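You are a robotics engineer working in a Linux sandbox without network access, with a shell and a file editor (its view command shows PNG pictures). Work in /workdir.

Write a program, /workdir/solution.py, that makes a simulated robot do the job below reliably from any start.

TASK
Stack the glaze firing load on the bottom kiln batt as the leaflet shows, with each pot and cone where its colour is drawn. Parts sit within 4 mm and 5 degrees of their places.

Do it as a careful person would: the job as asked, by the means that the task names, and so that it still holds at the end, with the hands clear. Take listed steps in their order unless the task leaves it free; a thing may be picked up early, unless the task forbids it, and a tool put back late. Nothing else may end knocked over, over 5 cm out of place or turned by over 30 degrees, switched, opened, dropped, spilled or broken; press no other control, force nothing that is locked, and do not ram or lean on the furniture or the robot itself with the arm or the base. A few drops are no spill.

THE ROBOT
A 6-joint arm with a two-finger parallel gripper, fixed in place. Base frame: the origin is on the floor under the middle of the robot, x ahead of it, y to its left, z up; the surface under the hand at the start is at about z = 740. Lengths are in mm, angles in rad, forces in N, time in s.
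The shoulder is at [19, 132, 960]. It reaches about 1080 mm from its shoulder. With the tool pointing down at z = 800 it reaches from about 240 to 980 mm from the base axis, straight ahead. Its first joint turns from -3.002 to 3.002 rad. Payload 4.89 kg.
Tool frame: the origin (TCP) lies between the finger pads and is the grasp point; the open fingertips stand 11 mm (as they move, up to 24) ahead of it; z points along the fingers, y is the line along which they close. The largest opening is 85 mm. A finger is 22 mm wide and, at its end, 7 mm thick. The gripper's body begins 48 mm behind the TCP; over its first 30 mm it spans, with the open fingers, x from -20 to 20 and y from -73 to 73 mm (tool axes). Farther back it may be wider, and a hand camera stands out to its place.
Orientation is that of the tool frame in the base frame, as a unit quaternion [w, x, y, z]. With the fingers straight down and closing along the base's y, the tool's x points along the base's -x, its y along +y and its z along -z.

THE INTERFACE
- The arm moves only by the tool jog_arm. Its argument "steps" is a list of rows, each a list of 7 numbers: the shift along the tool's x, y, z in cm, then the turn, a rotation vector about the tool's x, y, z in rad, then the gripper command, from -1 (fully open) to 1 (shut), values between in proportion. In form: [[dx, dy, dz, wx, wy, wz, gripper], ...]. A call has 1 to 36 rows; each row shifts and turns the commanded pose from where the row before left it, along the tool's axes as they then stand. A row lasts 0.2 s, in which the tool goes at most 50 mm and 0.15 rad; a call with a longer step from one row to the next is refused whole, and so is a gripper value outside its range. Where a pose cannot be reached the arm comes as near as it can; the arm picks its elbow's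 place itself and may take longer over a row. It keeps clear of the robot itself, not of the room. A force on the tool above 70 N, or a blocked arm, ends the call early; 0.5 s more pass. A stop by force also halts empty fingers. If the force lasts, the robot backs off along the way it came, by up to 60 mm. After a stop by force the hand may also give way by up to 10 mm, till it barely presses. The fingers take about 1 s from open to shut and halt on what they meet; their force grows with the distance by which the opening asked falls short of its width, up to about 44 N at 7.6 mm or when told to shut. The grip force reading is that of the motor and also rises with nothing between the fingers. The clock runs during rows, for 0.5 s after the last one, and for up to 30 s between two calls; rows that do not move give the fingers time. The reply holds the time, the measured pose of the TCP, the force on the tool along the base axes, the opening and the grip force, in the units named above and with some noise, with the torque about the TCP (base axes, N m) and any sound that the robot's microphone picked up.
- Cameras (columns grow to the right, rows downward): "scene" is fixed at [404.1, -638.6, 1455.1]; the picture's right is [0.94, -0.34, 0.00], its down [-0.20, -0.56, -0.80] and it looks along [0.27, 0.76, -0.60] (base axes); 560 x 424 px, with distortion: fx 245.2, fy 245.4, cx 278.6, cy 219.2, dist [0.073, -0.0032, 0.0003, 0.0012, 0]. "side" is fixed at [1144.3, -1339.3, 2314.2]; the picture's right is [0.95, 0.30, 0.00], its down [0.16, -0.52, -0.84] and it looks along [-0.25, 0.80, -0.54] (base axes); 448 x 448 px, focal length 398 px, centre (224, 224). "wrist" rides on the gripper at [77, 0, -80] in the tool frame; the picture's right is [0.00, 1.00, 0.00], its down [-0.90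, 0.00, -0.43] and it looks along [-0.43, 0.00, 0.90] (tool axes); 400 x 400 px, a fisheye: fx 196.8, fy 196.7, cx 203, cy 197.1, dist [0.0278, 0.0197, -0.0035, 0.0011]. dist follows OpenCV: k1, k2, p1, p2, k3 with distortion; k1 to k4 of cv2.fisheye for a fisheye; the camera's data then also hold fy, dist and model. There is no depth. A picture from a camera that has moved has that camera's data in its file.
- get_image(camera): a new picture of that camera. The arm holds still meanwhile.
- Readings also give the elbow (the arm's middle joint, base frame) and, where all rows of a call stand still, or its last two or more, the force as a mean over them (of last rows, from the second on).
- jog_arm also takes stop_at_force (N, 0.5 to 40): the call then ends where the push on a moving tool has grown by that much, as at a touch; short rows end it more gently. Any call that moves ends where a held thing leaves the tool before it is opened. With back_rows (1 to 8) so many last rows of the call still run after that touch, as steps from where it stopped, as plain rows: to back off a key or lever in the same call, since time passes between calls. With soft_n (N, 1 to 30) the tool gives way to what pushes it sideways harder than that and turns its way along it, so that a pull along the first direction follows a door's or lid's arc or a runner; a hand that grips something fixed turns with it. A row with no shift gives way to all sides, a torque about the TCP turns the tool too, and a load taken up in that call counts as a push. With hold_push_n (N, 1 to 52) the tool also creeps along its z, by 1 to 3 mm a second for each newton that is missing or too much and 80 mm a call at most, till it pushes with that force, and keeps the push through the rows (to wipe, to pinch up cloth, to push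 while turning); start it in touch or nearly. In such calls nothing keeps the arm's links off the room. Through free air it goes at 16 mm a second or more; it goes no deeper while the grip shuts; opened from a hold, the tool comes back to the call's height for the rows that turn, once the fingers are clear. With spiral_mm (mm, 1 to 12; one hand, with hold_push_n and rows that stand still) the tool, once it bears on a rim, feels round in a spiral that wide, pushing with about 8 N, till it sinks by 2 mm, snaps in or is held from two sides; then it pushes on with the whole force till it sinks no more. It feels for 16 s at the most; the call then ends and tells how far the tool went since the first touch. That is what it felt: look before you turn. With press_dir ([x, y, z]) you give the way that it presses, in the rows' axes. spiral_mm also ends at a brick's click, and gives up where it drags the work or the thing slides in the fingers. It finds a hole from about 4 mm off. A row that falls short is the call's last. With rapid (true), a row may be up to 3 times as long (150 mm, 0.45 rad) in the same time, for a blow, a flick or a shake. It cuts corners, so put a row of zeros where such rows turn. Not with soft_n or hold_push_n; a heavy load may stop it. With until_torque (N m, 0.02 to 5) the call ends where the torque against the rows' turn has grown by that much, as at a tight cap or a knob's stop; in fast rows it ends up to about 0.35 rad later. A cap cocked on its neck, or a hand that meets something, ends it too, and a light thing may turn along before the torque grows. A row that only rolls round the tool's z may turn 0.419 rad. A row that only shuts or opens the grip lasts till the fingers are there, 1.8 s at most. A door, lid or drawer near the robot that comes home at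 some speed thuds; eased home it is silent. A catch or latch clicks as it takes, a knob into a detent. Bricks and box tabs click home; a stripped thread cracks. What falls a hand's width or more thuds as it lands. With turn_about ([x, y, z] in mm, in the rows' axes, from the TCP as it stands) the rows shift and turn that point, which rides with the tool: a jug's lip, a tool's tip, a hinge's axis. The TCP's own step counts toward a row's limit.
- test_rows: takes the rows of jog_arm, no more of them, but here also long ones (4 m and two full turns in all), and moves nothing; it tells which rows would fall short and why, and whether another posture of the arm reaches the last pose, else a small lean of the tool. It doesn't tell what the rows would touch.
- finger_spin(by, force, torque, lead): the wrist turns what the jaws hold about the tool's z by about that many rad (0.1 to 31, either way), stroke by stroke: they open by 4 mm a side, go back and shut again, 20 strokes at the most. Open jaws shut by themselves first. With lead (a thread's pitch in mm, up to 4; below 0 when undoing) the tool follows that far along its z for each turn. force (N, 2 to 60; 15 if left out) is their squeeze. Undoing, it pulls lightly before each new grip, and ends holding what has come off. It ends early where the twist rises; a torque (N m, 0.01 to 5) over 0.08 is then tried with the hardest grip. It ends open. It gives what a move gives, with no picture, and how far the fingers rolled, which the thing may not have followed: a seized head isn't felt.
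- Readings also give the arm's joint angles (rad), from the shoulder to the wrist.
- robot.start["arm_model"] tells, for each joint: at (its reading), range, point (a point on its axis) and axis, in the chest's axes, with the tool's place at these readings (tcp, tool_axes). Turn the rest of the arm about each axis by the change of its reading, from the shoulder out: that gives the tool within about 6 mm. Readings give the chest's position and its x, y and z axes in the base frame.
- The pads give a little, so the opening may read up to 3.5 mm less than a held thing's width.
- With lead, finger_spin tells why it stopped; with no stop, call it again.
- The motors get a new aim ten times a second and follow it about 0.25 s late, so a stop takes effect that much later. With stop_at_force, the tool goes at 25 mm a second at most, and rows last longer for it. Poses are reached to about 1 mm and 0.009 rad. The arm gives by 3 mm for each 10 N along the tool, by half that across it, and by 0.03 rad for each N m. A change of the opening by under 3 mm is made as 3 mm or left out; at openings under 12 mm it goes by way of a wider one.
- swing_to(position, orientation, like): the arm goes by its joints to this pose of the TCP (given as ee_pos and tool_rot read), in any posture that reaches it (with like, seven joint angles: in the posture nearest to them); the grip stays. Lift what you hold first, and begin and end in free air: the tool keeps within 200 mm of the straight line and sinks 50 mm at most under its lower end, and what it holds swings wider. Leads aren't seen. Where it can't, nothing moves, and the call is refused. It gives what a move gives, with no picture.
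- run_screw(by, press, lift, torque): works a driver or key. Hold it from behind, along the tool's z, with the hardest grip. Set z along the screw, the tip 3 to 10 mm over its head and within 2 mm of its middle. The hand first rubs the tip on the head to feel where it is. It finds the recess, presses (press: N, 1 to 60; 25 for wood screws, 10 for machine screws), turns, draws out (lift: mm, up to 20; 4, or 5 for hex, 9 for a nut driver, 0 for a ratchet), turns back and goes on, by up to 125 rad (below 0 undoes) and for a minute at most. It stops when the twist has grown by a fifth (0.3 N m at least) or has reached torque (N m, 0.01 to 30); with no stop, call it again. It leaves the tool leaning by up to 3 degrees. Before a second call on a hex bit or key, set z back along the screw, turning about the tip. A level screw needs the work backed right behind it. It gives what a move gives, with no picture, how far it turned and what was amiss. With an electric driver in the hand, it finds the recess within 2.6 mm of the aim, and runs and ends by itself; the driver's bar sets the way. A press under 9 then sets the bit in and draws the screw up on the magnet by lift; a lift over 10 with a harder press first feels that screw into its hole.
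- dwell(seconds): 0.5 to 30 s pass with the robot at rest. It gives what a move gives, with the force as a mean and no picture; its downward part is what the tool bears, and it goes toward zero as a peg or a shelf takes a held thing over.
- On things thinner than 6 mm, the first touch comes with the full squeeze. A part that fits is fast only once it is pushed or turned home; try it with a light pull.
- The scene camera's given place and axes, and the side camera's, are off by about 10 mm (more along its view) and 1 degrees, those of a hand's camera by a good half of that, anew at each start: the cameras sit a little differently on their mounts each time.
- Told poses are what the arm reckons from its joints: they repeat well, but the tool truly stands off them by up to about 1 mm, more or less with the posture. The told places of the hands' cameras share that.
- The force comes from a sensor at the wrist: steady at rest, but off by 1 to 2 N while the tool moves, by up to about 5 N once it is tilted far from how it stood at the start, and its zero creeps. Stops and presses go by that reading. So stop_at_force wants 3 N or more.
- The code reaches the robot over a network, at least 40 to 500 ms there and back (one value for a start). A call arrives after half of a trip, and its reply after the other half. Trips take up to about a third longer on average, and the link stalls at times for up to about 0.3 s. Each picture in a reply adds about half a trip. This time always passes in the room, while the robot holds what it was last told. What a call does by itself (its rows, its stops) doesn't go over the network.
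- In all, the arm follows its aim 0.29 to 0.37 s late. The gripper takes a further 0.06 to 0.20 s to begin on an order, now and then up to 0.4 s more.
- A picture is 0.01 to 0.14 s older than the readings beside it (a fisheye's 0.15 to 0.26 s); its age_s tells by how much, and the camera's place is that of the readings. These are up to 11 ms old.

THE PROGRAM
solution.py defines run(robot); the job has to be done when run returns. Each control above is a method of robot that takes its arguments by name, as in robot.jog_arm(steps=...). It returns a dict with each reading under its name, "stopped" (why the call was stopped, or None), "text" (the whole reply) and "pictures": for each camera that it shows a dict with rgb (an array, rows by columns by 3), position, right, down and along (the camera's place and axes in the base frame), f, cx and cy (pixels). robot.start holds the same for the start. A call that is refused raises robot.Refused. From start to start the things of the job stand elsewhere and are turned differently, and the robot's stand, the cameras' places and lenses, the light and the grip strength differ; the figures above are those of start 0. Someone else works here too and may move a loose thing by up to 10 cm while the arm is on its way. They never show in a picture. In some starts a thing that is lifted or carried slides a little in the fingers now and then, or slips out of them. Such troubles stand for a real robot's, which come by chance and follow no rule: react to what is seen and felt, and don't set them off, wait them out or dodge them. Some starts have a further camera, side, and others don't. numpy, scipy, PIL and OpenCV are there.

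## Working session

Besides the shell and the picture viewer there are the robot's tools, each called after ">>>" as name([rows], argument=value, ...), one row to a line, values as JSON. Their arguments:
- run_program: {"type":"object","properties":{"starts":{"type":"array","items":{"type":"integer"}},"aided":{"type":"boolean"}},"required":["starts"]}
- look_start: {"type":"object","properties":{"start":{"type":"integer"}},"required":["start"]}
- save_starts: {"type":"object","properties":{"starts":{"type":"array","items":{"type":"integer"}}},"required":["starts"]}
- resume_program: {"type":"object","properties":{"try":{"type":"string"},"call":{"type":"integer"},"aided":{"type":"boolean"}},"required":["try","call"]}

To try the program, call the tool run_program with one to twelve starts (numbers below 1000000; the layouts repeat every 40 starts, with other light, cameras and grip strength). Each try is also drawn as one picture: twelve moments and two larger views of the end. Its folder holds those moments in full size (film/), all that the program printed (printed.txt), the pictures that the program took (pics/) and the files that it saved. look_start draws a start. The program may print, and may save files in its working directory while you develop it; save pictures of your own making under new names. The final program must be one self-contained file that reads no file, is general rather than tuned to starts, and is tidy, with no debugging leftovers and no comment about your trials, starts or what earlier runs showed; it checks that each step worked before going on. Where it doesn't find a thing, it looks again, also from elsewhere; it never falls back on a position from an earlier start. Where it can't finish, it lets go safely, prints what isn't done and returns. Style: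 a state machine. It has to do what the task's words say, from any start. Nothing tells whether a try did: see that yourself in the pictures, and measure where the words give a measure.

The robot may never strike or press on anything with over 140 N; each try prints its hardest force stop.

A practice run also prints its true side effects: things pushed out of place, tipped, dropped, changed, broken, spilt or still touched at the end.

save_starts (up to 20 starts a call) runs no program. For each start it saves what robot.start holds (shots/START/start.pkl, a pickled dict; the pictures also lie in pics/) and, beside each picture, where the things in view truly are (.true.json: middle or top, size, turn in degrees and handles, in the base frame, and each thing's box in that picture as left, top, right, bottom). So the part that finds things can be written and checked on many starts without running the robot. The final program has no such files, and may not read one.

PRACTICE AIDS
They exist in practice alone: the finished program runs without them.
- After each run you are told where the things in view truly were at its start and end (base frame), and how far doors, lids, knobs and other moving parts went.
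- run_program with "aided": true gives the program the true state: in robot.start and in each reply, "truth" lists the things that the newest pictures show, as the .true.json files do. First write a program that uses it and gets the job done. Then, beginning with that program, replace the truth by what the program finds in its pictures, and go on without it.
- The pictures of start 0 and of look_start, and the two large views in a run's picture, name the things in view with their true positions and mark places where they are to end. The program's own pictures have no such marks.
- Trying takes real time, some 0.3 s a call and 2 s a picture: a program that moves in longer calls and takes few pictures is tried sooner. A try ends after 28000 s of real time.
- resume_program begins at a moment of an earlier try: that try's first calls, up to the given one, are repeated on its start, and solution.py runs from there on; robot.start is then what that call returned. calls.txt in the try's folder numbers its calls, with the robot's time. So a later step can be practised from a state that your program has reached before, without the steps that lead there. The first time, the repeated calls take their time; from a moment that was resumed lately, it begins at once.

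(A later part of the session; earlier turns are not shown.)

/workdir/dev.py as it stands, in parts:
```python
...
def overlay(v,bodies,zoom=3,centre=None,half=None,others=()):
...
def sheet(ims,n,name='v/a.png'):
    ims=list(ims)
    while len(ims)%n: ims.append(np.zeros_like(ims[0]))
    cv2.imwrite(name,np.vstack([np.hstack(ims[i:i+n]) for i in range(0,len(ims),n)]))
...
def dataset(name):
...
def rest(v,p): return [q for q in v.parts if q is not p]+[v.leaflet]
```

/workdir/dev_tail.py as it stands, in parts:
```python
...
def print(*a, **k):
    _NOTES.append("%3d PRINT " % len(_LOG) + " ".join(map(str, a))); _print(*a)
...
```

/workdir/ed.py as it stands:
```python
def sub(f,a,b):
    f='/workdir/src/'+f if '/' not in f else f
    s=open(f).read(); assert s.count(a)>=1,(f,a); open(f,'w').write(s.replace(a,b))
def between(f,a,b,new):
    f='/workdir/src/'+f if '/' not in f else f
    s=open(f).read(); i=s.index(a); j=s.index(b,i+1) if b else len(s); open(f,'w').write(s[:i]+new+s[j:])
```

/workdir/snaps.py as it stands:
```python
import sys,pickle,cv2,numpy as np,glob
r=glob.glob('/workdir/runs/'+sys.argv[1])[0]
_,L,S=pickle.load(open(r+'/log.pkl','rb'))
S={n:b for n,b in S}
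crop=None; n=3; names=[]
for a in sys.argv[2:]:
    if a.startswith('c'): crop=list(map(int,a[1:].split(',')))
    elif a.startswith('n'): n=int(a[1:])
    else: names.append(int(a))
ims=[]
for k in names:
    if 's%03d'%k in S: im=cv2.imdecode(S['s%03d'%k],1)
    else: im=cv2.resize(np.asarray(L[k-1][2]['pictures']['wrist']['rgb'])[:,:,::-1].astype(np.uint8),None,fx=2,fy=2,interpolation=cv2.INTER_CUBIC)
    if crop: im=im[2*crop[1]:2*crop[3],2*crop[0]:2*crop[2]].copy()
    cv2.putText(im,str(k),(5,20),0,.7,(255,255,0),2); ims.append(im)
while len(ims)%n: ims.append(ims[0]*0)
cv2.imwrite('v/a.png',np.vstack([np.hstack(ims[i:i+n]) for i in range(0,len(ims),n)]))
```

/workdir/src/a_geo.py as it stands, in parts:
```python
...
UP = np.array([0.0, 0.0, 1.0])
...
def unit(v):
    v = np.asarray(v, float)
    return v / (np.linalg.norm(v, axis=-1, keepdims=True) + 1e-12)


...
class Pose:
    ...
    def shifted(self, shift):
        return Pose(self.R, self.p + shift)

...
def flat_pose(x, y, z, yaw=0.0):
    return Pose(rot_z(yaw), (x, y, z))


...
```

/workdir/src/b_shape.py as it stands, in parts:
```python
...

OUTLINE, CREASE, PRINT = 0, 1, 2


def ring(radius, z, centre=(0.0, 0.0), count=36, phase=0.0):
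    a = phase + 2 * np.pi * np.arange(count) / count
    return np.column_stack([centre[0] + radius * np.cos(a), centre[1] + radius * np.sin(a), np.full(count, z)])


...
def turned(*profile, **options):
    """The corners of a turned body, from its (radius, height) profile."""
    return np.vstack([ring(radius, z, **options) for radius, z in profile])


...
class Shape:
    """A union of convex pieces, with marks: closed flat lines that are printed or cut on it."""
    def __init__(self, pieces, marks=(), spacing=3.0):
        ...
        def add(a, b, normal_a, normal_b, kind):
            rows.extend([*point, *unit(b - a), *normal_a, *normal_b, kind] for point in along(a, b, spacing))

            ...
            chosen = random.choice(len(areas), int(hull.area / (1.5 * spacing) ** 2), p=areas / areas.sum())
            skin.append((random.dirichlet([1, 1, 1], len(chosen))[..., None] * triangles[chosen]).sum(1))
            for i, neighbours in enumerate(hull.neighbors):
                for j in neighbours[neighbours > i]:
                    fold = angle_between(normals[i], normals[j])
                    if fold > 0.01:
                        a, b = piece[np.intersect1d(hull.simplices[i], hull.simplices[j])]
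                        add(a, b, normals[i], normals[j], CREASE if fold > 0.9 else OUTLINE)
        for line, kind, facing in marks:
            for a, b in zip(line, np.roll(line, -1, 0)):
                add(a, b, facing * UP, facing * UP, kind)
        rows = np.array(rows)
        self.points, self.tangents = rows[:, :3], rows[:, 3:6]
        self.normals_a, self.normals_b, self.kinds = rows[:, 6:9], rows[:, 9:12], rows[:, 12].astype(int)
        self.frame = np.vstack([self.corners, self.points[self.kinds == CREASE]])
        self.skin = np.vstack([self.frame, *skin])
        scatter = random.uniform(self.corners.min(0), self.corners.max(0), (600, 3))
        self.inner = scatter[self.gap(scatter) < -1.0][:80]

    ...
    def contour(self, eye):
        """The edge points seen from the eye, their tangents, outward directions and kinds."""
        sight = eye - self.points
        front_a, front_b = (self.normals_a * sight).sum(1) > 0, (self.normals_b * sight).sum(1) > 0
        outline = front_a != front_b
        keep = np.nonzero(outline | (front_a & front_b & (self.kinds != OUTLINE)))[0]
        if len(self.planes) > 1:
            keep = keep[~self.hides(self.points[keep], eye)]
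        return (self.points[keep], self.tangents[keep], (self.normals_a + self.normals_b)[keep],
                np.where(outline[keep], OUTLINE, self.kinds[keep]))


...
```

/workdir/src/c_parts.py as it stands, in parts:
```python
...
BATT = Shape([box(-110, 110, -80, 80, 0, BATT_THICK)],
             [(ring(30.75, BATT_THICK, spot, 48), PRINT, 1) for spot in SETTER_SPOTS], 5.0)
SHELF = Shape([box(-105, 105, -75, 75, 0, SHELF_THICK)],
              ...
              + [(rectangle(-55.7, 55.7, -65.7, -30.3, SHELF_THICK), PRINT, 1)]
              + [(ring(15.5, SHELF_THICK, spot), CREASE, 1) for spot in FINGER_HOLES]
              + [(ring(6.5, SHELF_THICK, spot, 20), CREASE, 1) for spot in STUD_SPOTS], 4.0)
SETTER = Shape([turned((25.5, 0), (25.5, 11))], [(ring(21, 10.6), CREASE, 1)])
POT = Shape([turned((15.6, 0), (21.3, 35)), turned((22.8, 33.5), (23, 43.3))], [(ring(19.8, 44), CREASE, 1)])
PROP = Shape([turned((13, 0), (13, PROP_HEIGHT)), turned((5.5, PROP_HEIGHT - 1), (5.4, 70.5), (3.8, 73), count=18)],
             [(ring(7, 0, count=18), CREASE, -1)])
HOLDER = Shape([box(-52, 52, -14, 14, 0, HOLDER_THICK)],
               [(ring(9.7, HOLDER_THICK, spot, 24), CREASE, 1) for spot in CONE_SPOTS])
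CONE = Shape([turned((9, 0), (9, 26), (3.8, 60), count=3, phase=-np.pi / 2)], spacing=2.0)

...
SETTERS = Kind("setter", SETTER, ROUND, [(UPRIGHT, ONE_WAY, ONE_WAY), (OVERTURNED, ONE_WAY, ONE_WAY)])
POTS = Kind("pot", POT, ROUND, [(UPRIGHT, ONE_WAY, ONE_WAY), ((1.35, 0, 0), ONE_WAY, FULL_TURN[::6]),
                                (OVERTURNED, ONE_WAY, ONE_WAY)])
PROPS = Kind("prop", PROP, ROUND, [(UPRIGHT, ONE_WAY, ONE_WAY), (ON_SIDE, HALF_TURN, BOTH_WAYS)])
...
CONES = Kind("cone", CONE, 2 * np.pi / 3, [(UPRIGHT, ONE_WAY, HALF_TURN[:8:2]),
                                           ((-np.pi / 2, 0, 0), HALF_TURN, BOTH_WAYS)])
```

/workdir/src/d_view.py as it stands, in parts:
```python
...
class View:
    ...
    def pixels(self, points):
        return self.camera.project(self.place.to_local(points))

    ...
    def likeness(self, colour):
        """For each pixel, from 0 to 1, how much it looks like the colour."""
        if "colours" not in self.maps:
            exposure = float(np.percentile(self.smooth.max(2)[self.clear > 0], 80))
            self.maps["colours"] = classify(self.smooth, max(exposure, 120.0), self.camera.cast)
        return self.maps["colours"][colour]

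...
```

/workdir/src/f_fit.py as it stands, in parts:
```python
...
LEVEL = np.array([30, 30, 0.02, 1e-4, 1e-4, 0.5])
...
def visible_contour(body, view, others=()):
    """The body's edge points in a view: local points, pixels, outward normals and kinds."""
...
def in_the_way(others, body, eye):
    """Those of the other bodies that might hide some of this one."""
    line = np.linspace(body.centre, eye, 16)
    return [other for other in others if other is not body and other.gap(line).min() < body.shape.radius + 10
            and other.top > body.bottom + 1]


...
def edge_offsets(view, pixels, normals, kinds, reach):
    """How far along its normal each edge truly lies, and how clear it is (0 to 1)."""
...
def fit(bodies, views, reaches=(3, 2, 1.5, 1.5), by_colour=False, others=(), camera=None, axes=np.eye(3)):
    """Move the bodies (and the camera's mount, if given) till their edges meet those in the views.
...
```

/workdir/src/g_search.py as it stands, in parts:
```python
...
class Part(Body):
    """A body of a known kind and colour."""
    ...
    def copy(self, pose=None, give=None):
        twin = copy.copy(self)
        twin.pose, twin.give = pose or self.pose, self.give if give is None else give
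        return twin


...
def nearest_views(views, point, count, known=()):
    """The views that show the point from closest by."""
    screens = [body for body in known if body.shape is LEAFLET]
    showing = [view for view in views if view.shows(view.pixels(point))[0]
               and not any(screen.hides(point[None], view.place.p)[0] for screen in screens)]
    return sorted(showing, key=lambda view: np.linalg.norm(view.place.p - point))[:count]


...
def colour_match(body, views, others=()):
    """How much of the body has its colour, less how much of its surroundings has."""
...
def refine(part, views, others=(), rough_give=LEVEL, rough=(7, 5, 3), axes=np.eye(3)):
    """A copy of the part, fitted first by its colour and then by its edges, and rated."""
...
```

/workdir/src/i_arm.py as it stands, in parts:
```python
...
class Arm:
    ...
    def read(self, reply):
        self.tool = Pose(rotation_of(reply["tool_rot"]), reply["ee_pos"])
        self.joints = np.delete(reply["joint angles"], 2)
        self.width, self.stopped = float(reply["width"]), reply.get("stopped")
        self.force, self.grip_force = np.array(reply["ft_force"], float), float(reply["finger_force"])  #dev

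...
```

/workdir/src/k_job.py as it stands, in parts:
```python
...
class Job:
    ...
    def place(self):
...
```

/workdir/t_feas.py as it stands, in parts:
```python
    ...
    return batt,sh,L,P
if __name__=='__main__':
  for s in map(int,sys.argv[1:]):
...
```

```bash
cd /workdir; export OMP_NUM_THREADS=1 OPENBLAS_NUM_THREADS=1; grep -hE "cone" -A0 runs/009_start[012]/notes.txt | cut -c1-150 | grep -E "found"; for s in 0 1 2; do awk '/plan step 8/{f=1} f' runs/009_start$s/notes.txt | grep -E "locate|in hand|probe|check|review step 8" | cut -c1-130; done; cat > t.py <<'E'
from dev import *
ims=[]
for name in ['009_start0','009_start1']:
    cam,V=dataset(name)
    for v in V:
        if v.part and v.part.kind is CONES and v.state in('locate','check') and len(ims)<24 and v.part.colour!='grey':
            q=v.part.copy(give=np.array([3,3,.02,1e-4,1e-4,.2])); fit([q],[v],(3,2,1.5,1.5),others=rest(v,v.part))
            ims.append(overlay(v,[],4,q.centre,40)); ims.append(overlay(v,[q],4,q.centre,40,rest(v,v.part)))
sheet(ims,6)
E
python t.py
```

```text
 46  233 found red cone <826.1 394.8 748.9 y-150.2 t0.6> 0.54 False
 46  234 found white cone <823.4 274.3 752.0 y89.0 t0.0> 0.64 True
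 46  235 found grey cone <824.5 334.5 749.0 y92.1 t0.0> 0.55 True
 45  208 found red cone <820.6 472.7 749.0 y-148.6 t0.0> 0.67 True
 45  210 found white cone <823.6 352.8 749.0 y92.3 t0.0> 0.61 True
 45  211 found grey cone <822.2 412.5 749.0 y88.7 t0.0> 0.60 True
 45  224 found red cone <817.0 583.9 749.0 y-146.2 t0.0> 0.68 True
 45  225 found white cone <824.5 463.9 749.0 y93.4 t0.0> 0.56 True
 45  225 found grey cone <820.5 524.0 749.0 y-28.5 t0.0> 0.64 True
252 1156 locate [-1.58 0.27 -0.00] 0.69 0.97 82 (0.99 0.99 0.97)
259 1184 in hand False ([1.83 -0.40 0.05] -0.34 0.42) ([-3.36 -0.15 4.45] 1.05 0.63) 13.70
261 1190 in hand True ([0.04 -0.03 -0.00] 0.08 0.77) ([-0.07 -0.03 0.09] 0.21 0.77) 13.70
263 1206 probe 0 True [0.09 -0.02 -0.62] [0.20 0.30 1.40]
266 1215 check <-0.1 0.0 -0.0 y-3.9 t0.0> (0.09 0.07) 0.80 82
268 1230 locate [0.11 -0.16 0.00] 0.67 0.97 82 (0.97)
275 1259 in hand True ([-0.05 -0.19 -0.01] 0.36 0.64) ([-0.66 -0.12 0.67] 1.19 0.66) 13.70
277 1265 in hand True ([0.07 0.03 -0.00] 0.19 0.79) ([-0.48 0.05 0.56] 0.77 0.80) 13.70
278 1276 probe 0 True [-0.28 0.12 0.01] [0.60 -0.10 1.30]
281 1283 check <-0.2 -0.5 -0.0 y-3.1 t0.0> (0.50 0.05) 0.78 82
283 1294 locate [-0.12 -0.59 0.00] 0.54 0.93 82 (0.99 0.95)
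290 1321 in hand True ([-0.25 -0.12 0.01] -0.27 0.61) ([-4.57 -0.19 4.80] 2.30 0.67) 13.70
292 1327 in hand True ([0.01 -0.06 0.00] -0.11 0.56) ([1.53 0.43 -2.06] -0.55 0.64) 13.70
296 1350 probe 0 True [0.96 -0.35 0.55] [0.20 0.60 1.00]
299 1358 check <-1.5 0.0 0.0 y2.4 t0.0> (1.53 0.04) 0.68 82
301 1373 locate [-0.01 0.27 0.05] 0.60 0.99 82 (0.99)
308 1409 in hand True ([-0.97 -0.11 -0.00] -0.22 0.58) ([-3.10 -0.13 2.40] 0.88 0.69) 13.70
310 1414 in hand True ([0.23 -0.03 0.01] -0.00 0.75) ([-2.17 0.02 2.64] 1.62 0.82) 13.70
311 1427 probe 0 True [1.12 -0.11 0.38] [-0.30 0.50 1.30]
314 1437 check <-1.8 -2.8 -0.0 y-4.5 t0.0> (3.29 0.08) 0.49 82
316 1451 locate [-2.74 1.59 0.00] 0.78 0.96 57 (0.96)
323 1480 in hand True ([-0.75 -0.03 0.01] -0.28 0.77) ([-3.26 -0.05 2.62] 1.61 0.82) 13.70
325 1486 in hand True ([0.14 -0.01 0.01] -0.13 0.61) ([-0.25 -0.01 0.40] -0.03 0.61) 13.70
327 1505 probe 0 True [0.45 -0.22 0.18] [0.10 0.70 1.00]
330 1513 check <0.4 -0.1 0.0 y1.5 t0.0> (0.40 0.03) 0.73 82
336 1533 review step 8: red cone at [-36.0, 0.0] on the holder <0.9 -0.3 0.0 y1.5 t0.0> 0.67 176
336 1533 review step 8: white cone at [0.0, 0.0] on the holder <0.2 0.2 0.0 y1.2 t0.0> 0.67 219
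336 1533 review step 8: grey cone at [36.0, 0.0] on the holder <-0.8 -0.2 0.0 y1.0 t0.0> 0.67 219
243 1112 locate [0.89 -0.51 0.00] 0.67 0.99 82 (0.99 0.99 0.95)
250 1142 in hand True ([0.21 0.48 0.00] 0.02 0.72) ([-2.22 0.37 2.68] 2.03 0.77) 13.70
252 1147 in hand True ([-0.01 0.05 -0.00] 0.11 0.88) ([0.06 0.04 -0.10] 0.13 0.88) 13.70
255 1165 probe 0 True [0.52 0.04 0.63] [0.10 0.00 0.40]
258 1174 check <1.3 -0.0 0.0 y117.3 t0.0> (1.31 0.05) 0.75 82
260 1184 locate [0.01 0.30 -0.00] 0.65 0.83 82 (0.99 0.84)
267 1212 in hand True ([-1.07 0.37 -0.01] 0.10 0.76) ([-3.48 0.24 2.35] 1.80 0.79) 13.70
269 1217 in hand True ([-0.33 0.09 -0.00] 0.01 0.62) ([-2.60 -0.16 2.41] 1.57 0.65) 13.70
274 1241 probe 0 True [0.52 0.40 0.36] [0.20 0.20 0.70]
277 1250 check <0.2 0.4 0.0 y118.2 t0.0> (0.44 0.03) 0.75 82
279 1259 locate [0.43 0.00 -0.00] 0.80 0.99 82 (0.99)
286 1288 in hand True ([0.19 0.20 0.01] 0.01 0.79) ([-2.76 0.12 2.99] 2.89 0.85) 13.70
288 1293 in hand True ([-0.13 0.00 0.01] -0.03 0.77) ([-1.72 -0.02 1.60] 1.44 0.81) 13.70
293 1314 probe 0 True [0.05 -0.67 0.68] [0.20 -0.10 0.70]
296 1323 check <0.2 0.3 0.0 y-119.4 t0.0> (0.37 0.01) 0.80 82
302 1344 review step 8: red cone at [-36.0, 0.0] on the holder <-0.4 -0.3 0.0 y-0.6 t0.0> 0.77 164
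302 1344 review step 8: white cone at [0.0, 0.0] on the holder <0.3 0.0 0.0 y-0.9 t0.0> 0.75 191
302 1344 review step 8: grey cone at [36.0, 0.0] on the holder <-0.1 0.3 0.0 y0.4 t0.0> 0.64 221
255 1241 locate [0.16 0.34 0.00] 0.62 0.96 82 (0.97 0.97)
262 1273 in hand True ([-0.62 -0.11 -0.01] 0.18 0.80) ([-1.13 -0.09 0.43] 0.88 0.81) 13.70
264 1280 in hand True ([0.01 0.01 0.00] 0.10 0.81) ([-2.02 0.01 1.96] 2.50 0.83) 13.70
265 1291 probe 0 True [0.06 -0.02 0.57] [-0.60 -0.60 0.70]
268 1301 check <0.4 1.3 0.0 y122.5 t0.0> (1.33 0.04) 0.73 82
270 1309 locate [0.49 -0.18 0.00] 0.72 0.99 82 (0.99 0.97)
277 1343 in hand True ([-0.69 -0.06 -0.02] 0.23 0.72) ([-2.61 -0.04 1.33] 3.79 0.87) 13.70
279 1350 in hand True ([-0.30 -0.13 -0.02] 0.26 0.72) ([-1.32 -0.14 0.69] 2.54 0.79) 13.70
280 1362 probe 0 True [0.12 -0.31 0.52] [0.50 -0.60 0.90]
283 1372 check <0.1 0.9 0.0 y-118.6 t0.0> (0.86 0.03) 0.72 82
285 1386 locate [0.35 -0.44 0.00] 0.63 0.95 57 (0.98)
292 1421 in hand True ([-1.22 -0.17 0.05] -0.37 0.70) ([-3.23 -0.13 2.04] 1.25 0.86) 13.70
294 1427 in hand True ([-0.10 0.06 0.05] -0.31 0.70) ([-2.10 0.09 1.99] 2.00 0.84) 13.70
296 1444 probe 0 True [-0.38 -0.78 0.94] [-0.30 -1.60 1.30]
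299 1454 check <0.7 0.2 0.0 y-1.0 t0.0> (0.71 0.02) 0.83 82
305 1477 review step 8: red cone at [-36.0, 0.0] on the holder <-0.2 0.1 0.0 y-3.4 t0.0> 0.66 171
305 1477 review step 8: white cone at [0.0, 0.0] on the holder <-0.1 0.7 0.0 y-2.7 t0.0> 0.68 171
305 1477 review step 8: grey cone at [36.0, 0.0] on the holder <0.9 -0.3 0.0 y0.7 t0.0> 0.68 219
```

View /workdir/v/a.png

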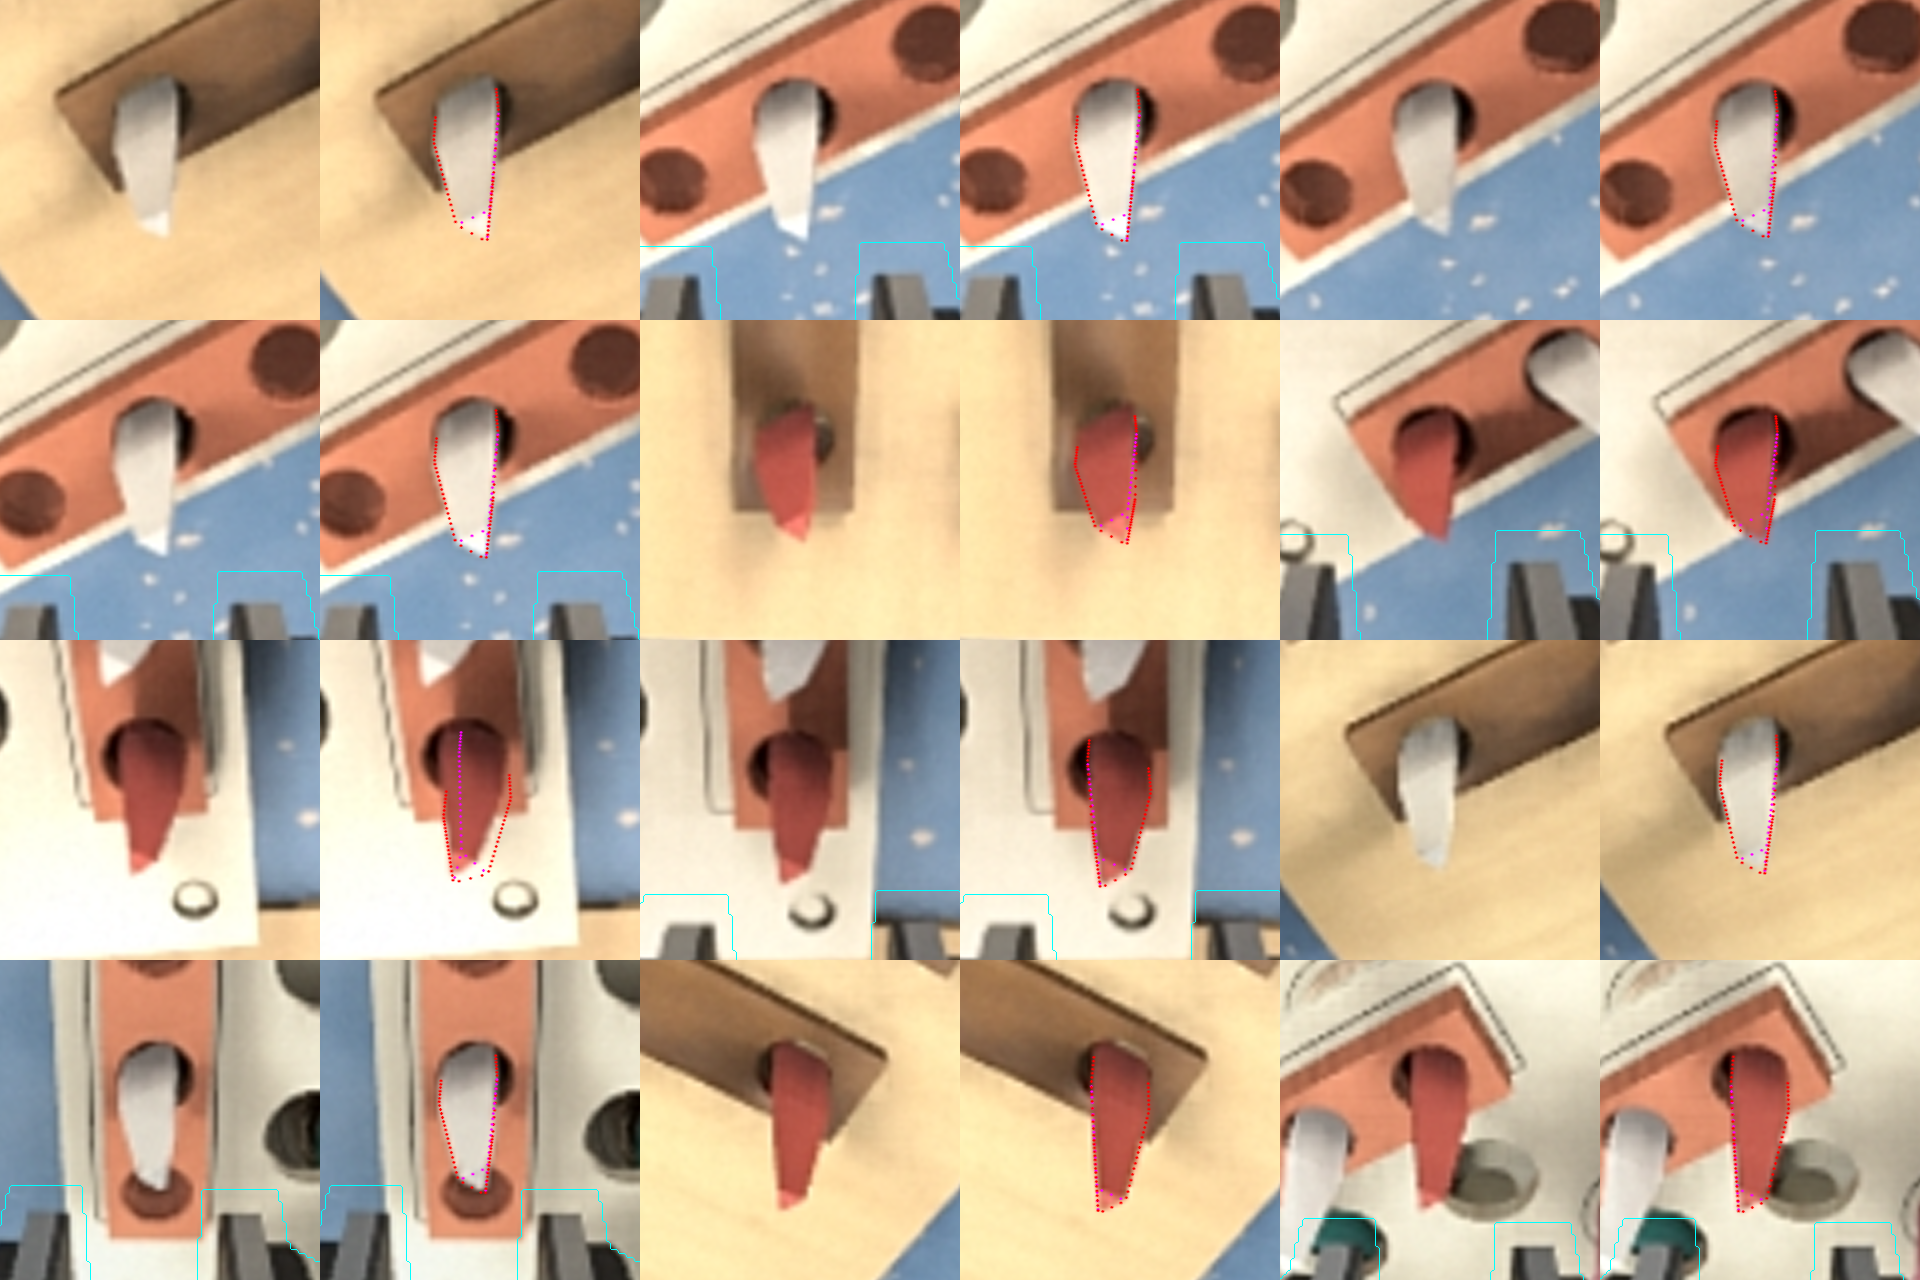

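```bash
cd /workdir; export OMP_NUM_THREADS=1 OPENBLAS_NUM_THREADS=1; cat > t_model.py <<'E'
from dev import *
from scipy.optimize import least_squares
ST=np.array([3,3,.02,1e-4,1e-4,.2])
def collect(kind,states,names=('009_start0','009_start1','009_start2')):
    out=[]
    for name in names:
        cam,V=dataset(name)
        for v in V:
            if v.part and v.part.kind is kind and v.state in states and v.part.pose.tilt<.05:
                p=v.part
                if kind is CONES and abs(p.pose.p[2]-752)<.5: p.pose=p.pose.shifted(-3*UP)
                out.append((v,p,rest(v,p)))
    return out
def rate(shape,data):
    s=[];e=[]
    for v,p,others in data:
        q=p.copy(give=ST); q.shape=shape; fit([q],[v],(2,1.5,1.5),others=others)
        _,px,n,k=visible_contour(q,v,in_the_way(others,q,v.place.p)); f,c=edge_offsets(v,px,n,k,1.5)
        s.append(q.support); e.append((c*np.minimum(f*f,.5)).sum()/c.sum())
    return np.mean(s),np.sqrt(np.mean(e))
def descend(make,x,steps,data):
    x=np.array(x,float); best=rate(make(*x),data); print(x,best)
    for scale in (1,1,.5,.5):
        for i,d in enumerate(steps):
            for sign in (1,-1):
                moved=False
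                while True:
                    y=x.copy(); y[i]+=sign*d*scale; r=rate(make(*y),data)
                    if r[0]>best[0]: x,best,moved=y,r,True
                    else: break
                if moved: break
        print(x,best,flush=True)
if __name__=='__main__':
  if sys.argv[1]=='cone':
    data=collect(CONES,('locate','check')); print(len(data))
    descend(lambda r0,h1,r2,H:Shape([turned((r0,0),(r0,h1),(r2,H),count=3,phase=-np.pi/2)],spacing=2.0),[9,26,3.8,60],[.3,2,.3,1],data)
  if sys.argv[1]=='pot':
    data=collect(POTS,('locate',))+collect(POTS,('place',)); print(len(data))
    descend(lambda a,b,c,d,e,f,g,h:Shape([turned((a,0),(b,c)),turned((d,c-1.5),(e,f))],[(ring(g,h),CREASE,1)]),[15.6,21.3,35,22.8,23,43.3,19.8,44],[.4,.4,1,.3,.3,.5,.3,.5],data)
E
python t_model.py cone & python t_model.py pot; wait
```

```text
22
[ 9.  26.   3.8 60. ] (np.float64(0.6756597771996499), np.float64(0.37218657521604925))
[ 9.3 26.   3.8 58. ] (np.float64(0.7022077765447894), np.float64(0.3385872114565373))
[ 9.3 26.   3.8 58. ] (np.float64(0.7022077765447894), np.float64(0.3385872114565373))
[ 9.15 26.    3.8  57.5 ] (np.float64(0.7068898013634768), np.float64(0.3340886786683554))
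[ 9.15 26.    3.8  57.5 ] (np.float64(0.7068898013634768), np.float64(0.3340886786683554))
30
[15.6 21.3 35.  22.8 23.  43.3 19.8 44. ] (np.float64(0.6520183053203075), np.float64(0.35477791984744383))
[15.6 21.3 35.  22.8 23.  43.3 20.1 44.5] (np.float64(0.6650049401128152), np.float64(0.3624753026379549))
[15.6 21.3 35.  23.1 23.  43.3 20.1 44.5] (np.float64(0.6674390325839051), np.float64(0.36297972260256844))
[15.4  21.5  35.5  23.1  23.   43.3  19.95 44.25] (np.float64(0.6750388543840066), np.float64(0.3337969955429295))
[15.4  21.7  35.5  23.1  23.   43.3  19.95 44.25] (np.float64(0.6755826525168298), np.float64(0.33444360553996216))
```

```bash
cd /workdir; export OMP_NUM_THREADS=1 OPENBLAS_NUM_THREADS=1; python - <<'E'
from ed import *
sub('b_shape.py','''OUTLINE, CREASE, PRINT = 0, 1, 2
''','''OUTLINE, CREASE, PRINT = 0, 1, 2

# Which way a mark faces, as (outward, upward).
ON_TOP, BELOW, INNER_WALL, NEAR_SIDE = (0, 1), (0, -1), (-1, -0.15), (1, 0.2)
''')
sub('b_shape.py','''        for line, kind, facing in marks:
            for a, b in zip(line, np.roll(line, -1, 0)):
                add(a, b, facing * UP, facing * UP, kind)
''','''        for line, kind, (outward, upward) in marks:
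            for a, b in zip(line, np.roll(line, -1, 0)):
                normal = unit(outward * unit(np.cross(b - a, UP)) + upward * UP)
                add(a, b, normal, normal, kind)
''')
s=open('src/c_parts.py').read()
s=s.replace('PRINT, 1)','PRINT, ON_TOP)').replace('CREASE, 1)','CREASE, ON_TOP)').replace('CREASE, -1)','CREASE, BELOW)')
s=s.replace('turned((15.6, 0), (21.3, 35)), turned((22.8, 33.5), (23, 43.3))], [(ring(19.8, 44)','turned((15.4, 0), (21.5, 35.5)), turned((23, 34), (23, 43.3))], [(ring(20, 44.2)')
s=s.replace('turned((9, 0), (9, 26), (3.8, 60)','turned((9.1, 0), (9.1, 26), (3.8, 58)')
open('src/c_parts.py','w').write(s)
E
cat > t.py <<'E'
from t_model import *
data=collect(SETTERS,('locate','check','place'),('009_start0','009_start1','009_start2','009_start3','009_start6')); print(len(data))
if sys.argv[1]=='a':
    descend(lambda a,b,c,d,e,f,g,h,i:Shape([turned((a,0),(b,c))],[(ring(d,e),CREASE,NEAR_SIDE),(ring(f,g),CREASE,INNER_WALL),(ring(h,i),CREASE,INNER_WALL)]),[25.5,25.5,11,21,10.6,18.8,5.5,19.3,8.3],[.2,.2,.4,.2,.4,.2,.4,.2,.4],data)
else:
    print(rate(SETTER,data))
    descend(lambda a,b,c,d,e,f,g:Shape([turned((a,0),(b,c))],[(ring(d,e),CREASE,NEAR_SIDE),(ring(f,g),PRINT,INNER_WALL)]),[25.5,25.5,11,21,10.6,19.05,6.8],[.2,.2,.4,.2,.4,.2,.4],data)
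E
python t.py a > v/a.txt & python t.py b; wait; cat v/a.txt
```

```text
42
(np.float64(0.5228616521264604), np.float64(0.46154661376781747))
[25.5  25.5  11.   21.   10.6  19.05  6.8 ] (np.float64(0.585622979867032), np.float64(0.4510835926366123))
[25.1  25.7  11.   21.4  10.6  19.65  6.8 ] (np.float64(0.6726312118932288), np.float64(0.34757193206089576))
[25.3  25.7  11.   21.4  10.6  19.65  6.8 ] (np.float64(0.6807163749845839), np.float64(0.34104527124840656))
[25.3  25.7  10.8  21.4  10.4  19.55  6.8 ] (np.float64(0.6855389888803954), np.float64(0.33323070465852034))
[25.4  25.7  10.8  21.4  10.2  19.55  6.8 ] (np.float64(0.6873135967214048), np.float64(0.3302404229763884))
42
[25.5 25.5 11.  21.  10.6 18.8  5.5 19.3  8.3] (np.float64(0.5590561964981179), np.float64(0.4693147604518222))
[25.3 25.9 10.2 21.8 10.2 18.6  5.1 19.7  8.3] (np.float64(0.6473877827673434), np.float64(0.36920542627921704))
[25.7 25.9 10.2 21.6  9.8 18.8  5.1 19.7  8.3] (np.float64(0.6658202009425738), np.float64(0.34392793385859655))
[25.8 25.9 10.2 21.5  9.8 18.8  5.1 19.7  8.1] (np.float64(0.6674038451868205), np.float64(0.344823536057956))
[25.8 25.9 10.2 21.5  9.8 18.8  5.1 19.8  8.1] (np.float64(0.6688458562972969), np.float64(0.34182938697872406))
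```

```bash
cd /workdir; export OMP_NUM_THREADS=1 OPENBLAS_NUM_THREADS=1; python - <<'E'
from ed import *
sub('b_shape.py','''        for line, kind, (outward, upward) in marks:
            for a, b in zip(line, np.roll(line, -1, 0)):
                normal = unit(outward * unit(np.cross(b - a, UP)) + upward * UP)
                add(a, b, normal, normal, kind)
        rows = np.array(rows)
''','''        folds = len(rows)
        for line, kind, (outward, upward) in marks:
            for a, b in zip(line, np.roll(line, -1, 0)):
                face = UP if a[2] > self.middle[2] else -UP
                add(a, b, unit(outward * unit(np.cross(b - a, UP)) + upward * face), face, kind)
        rows, self.folds = np.array(rows), np.arange(len(rows)) < folds
''')
sub('b_shape.py','outline = front_a != front_b','outline = (front_a != front_b) & self.folds')
sub('b_shape.py','''# Which way a mark faces, as (outward, upward).
ON_TOP, BELOW, INNER_WALL, NEAR_SIDE = (0, 1), (0, -1), (-1, -0.15), (1, 0.2)''','''# Which way a mark faces, as (outward from its middle, away from the top or bottom face that it lies in).
FLAT, INNER_WALL, NEAR_SIDE = (0, 1), (-1, -0.15), (1, 0.2)''')
s=open('src/c_parts.py').read()
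s=s.replace('ON_TOP','FLAT').replace('BELOW','FLAT')
s=s.replace('''SETTER = Shape([turned((25.5, 0), (25.5, 11))], [(ring(21, 10.6), CREASE, FLAT)])''','''SETTER = Shape([turned((25.4, 0), (25.6, 10.8))],
               [(ring(21.4, 10.3), CREASE, NEAR_SIDE), (ring(19.55, 6.8), PRINT, INNER_WALL)])''')
open('src/c_parts.py','w').write(s)
E
tail -n 2 runs/009_start*/printed.txt; grep -E "found|recheck|==|PRINT" runs/009_start3/notes.txt | grep -E "prop|SURVEY|setter" | cut -c1-140 | head -50; awk '$1>=250 && $1<=270' runs/009_start6/notes.txt | cut -c1-200;  python snaps.py 009_start6 253 260 262 268 n2 c50,50,350,350
```

```text
==> runs/009_start0/printed.txt <==
The load is stacked.
calls 337 real 1536 cpu 75

==> runs/009_start1/printed.txt <==
The load is stacked.
calls 303 real 1347 cpu 67

==> runs/009_start2/printed.txt <==
The load is stacked.
calls 306 real 1481 cpu 68

==> runs/009_start3/printed.txt <==
Not done: step 8: grey cone at [36.0, 0.0] on the holder
calls 265 real 1291 cpu 80

==> runs/009_start5/printed.txt <==
Not done: step 8: grey cone at [36.0, 0.0] on the holder
calls 204 real 921 cpu 67

==> runs/009_start6/printed.txt <==
Not done: step 8: grey cone at [36.0, 0.0] on the holder
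calls 384 real 1635 cpu 56
 26  128 == SURVEY
 46  237 found white setter <941.7 -298.0 749.0 y108.3 t0.0> 0.43 True
 46  237 found white setter <899.4 -54.3 748.4 y87.3 t20.8> 0.43 False
 46  237 found white setter <896.1 -160.2 749.0 y160.7 t0.0> 0.42 True
 46  239 found white prop <675.0 -38.2 740.0 y110.1 t0.0> 0.39 True
 46  239 found white prop <650.9 -277.0 749.0 y84.5 t0.0> 0.25 True
 54  305 recheck white setter <941.8 -298.5 748.7 y61.8 t1.1> 0.43
 54  305 recheck white setter <899.4 -54.1 747.9 y85.3 t21.0> 0.31
 54  305 recheck white setter <896.0 -160.3 748.2 y162.1 t0.2> 0.40
169  863 == SURVEY
189  940 == SURVEY
209 1033 found white prop <1076.2 489.4 771.4 y112.6 t85.3> 0.37 False
209 PRINT choose: there is no grip for step 4: white prop at [88.0, -58.0] on the batt
215 1067 recheck white prop <1074.0 493.3 770.6 y110.9 t82.9> 0.00
215 1068 == SURVEY
235 1161 found white prop <1060.8 -144.8 774.7 y137.8 t8.5> 0.41 False
244 1211 recheck white prop <1072.2 -154.4 773.3 y73.6 t18.5> 0.01
244 1211 == SURVEY
264 1284 == SURVEY
264 PRINT Not done: step 4: white prop at [88.0, -58.0] on the batt
250 1120 == CHECK
251 1122 track batt <2.0 -0.6 -0.0 y0.1 t0.0> 0.61 228
251 1122 check <-0.1 -0.9 0.0 y-89.9 t0.0> (0.91 0.00) 0.56 126
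251 1122 == CHOOSE
251 1122 plan step 4: white prop at [-88.0, -58.0] on the batt <409.5 -422.8 753.7 y40.4 t90.5> 1.65 ((1 0.56) 0.00) [-1.04 1.18 0.78 0.94 1.72 -0.09]
251 1122 == LOCATE
253 1132 locate [1.43 -1.08 -0.72] 0.65 0.96 108 (0.99)
253 1132 == PICK
256 1145 gripped <-0.6 -0.2 0.9 y-0.3 t0.3> [-2.00 -0.50 0.10] 26.00 34.30
258 1154 == CARRY
259 1170 == PLACE
260 1172 in hand True ([-1.40 -0.08 -0.04] 0.88 0.40) ([-1.74 -0.08 0.75] 2.89 0.49) 25.60
260 1172 track batt <1.3 0.7 -0.0 y0.6 t0.0> 0.68 78
262 1178 in hand True ([-0.25 0.06 0.04] 0.06 0.43) ([-1.57 0.08 1.47] 0.65 0.51) 25.60
262 1178 track batt <-0.1 0.5 -0.0 y0.2 t0.0> 0.70 64
265 1189 probe 0 True [-0.24 -0.06 11.43] [0.80 -1.40 1.40]
268 1198 in hand True ([0.12 0.00 0.02] 0.33 0.44) ([-1.84 0.09 1.83] 0.42 0.53) 25.60
268 1198 track batt <0.2 -0.1 -0.0 y0.3 t0.0> 0.66 65
270 1206 probe 1 True [0.42 -0.28 11.27] [0.30 -2.00 1.00]
```

View /workdir/v/a.png

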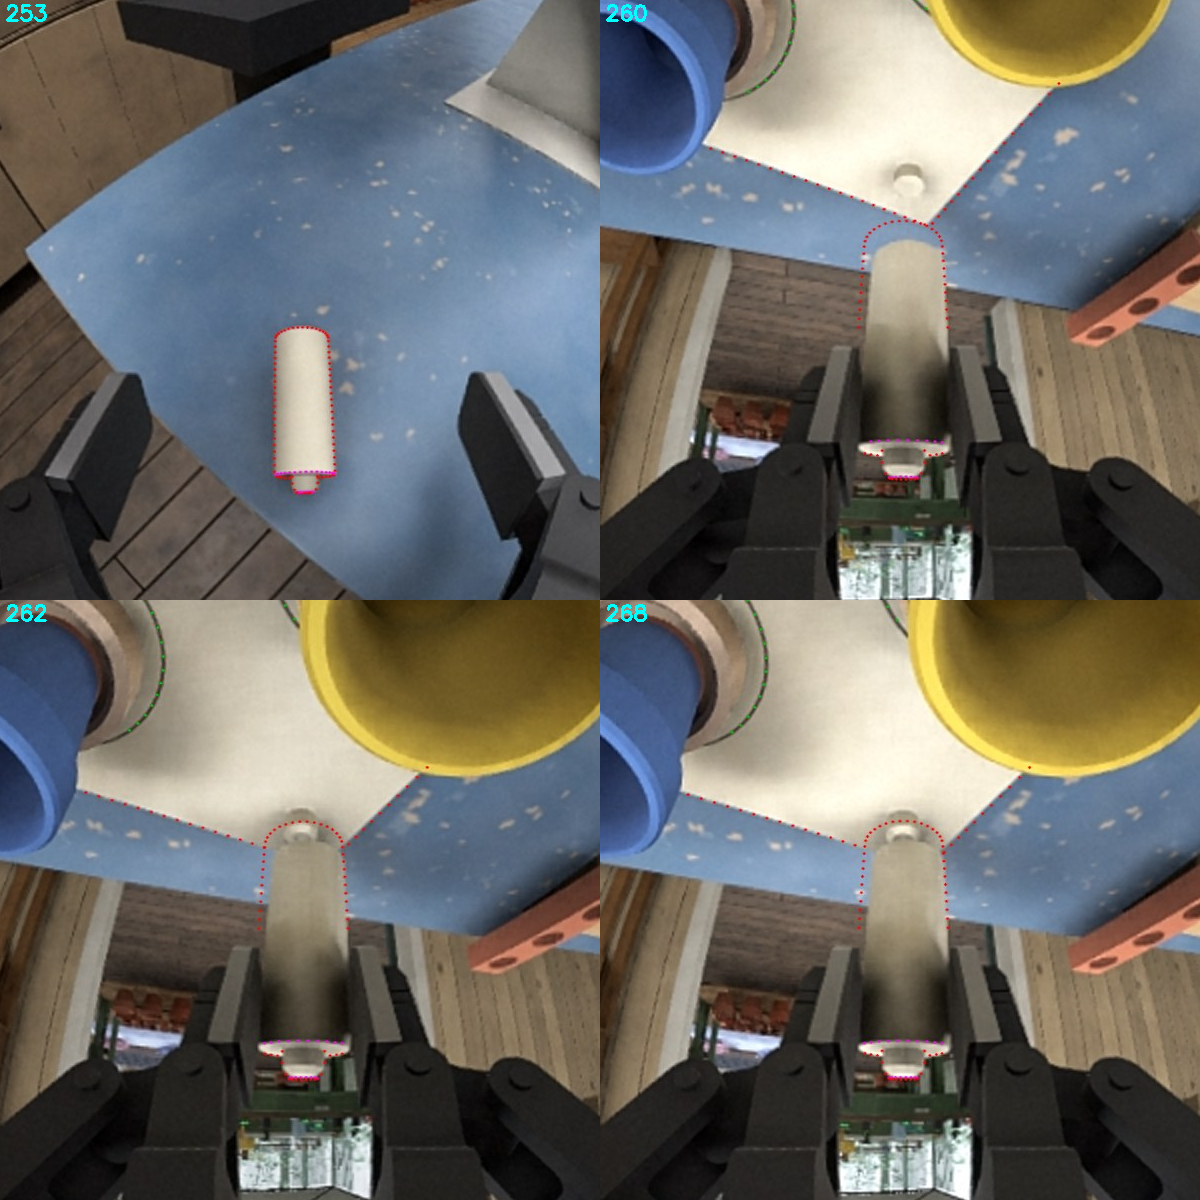

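```bash
cd /workdir; export OMP_NUM_THREADS=1 OPENBLAS_NUM_THREADS=1; cat > t.py <<'E'
from dev import *
cam,V=dataset('009_start3')
S=[v for v in V if v.state=='survey'][:10]
last=[v for v in V if v.call>46][0]
known=[p for p in last.parts if p.kind is not PROPS]+[last.leaflet]
p=Part(PROPS,'white',flat_pose(715,-200,749))
nv=nearest_views(S,p.centre,5,known)
q=refine(p,nv,known); print(q.pose.p,q.support,q.match)
q2=p.copy(give=LEVEL); fit([q2],nv,(3,2,1.5,1.5),others=known); print(q2.pose.p,q2.support,colour_match(q2,nv,known))
ims=[overlay(v,[q2],4,q2.centre,45,known) for v in nv]
for v in nv:
    l=v.likeness('white'); c=v.pixels(q2.centre).astype(int); im=cv2.copyMakeBorder(l,100,100,100,100,0)[c[1]+55:c[1]+145,c[0]+55:c[0]+145]
    ims.append(cv2.cvtColor(cv2.resize((im*255).astype(np.uint8),None,fx=4,fy=4),8))
sheet(ims,5)
E
python t.py
```

```text
[ 715.06655092 -199.9089525   749.07548881] 0.628514550457314 0.12100992351770401
[ 714.73961643 -200.08684505  749.00200491] 0.6301812212784191 0.12320229411125183
```

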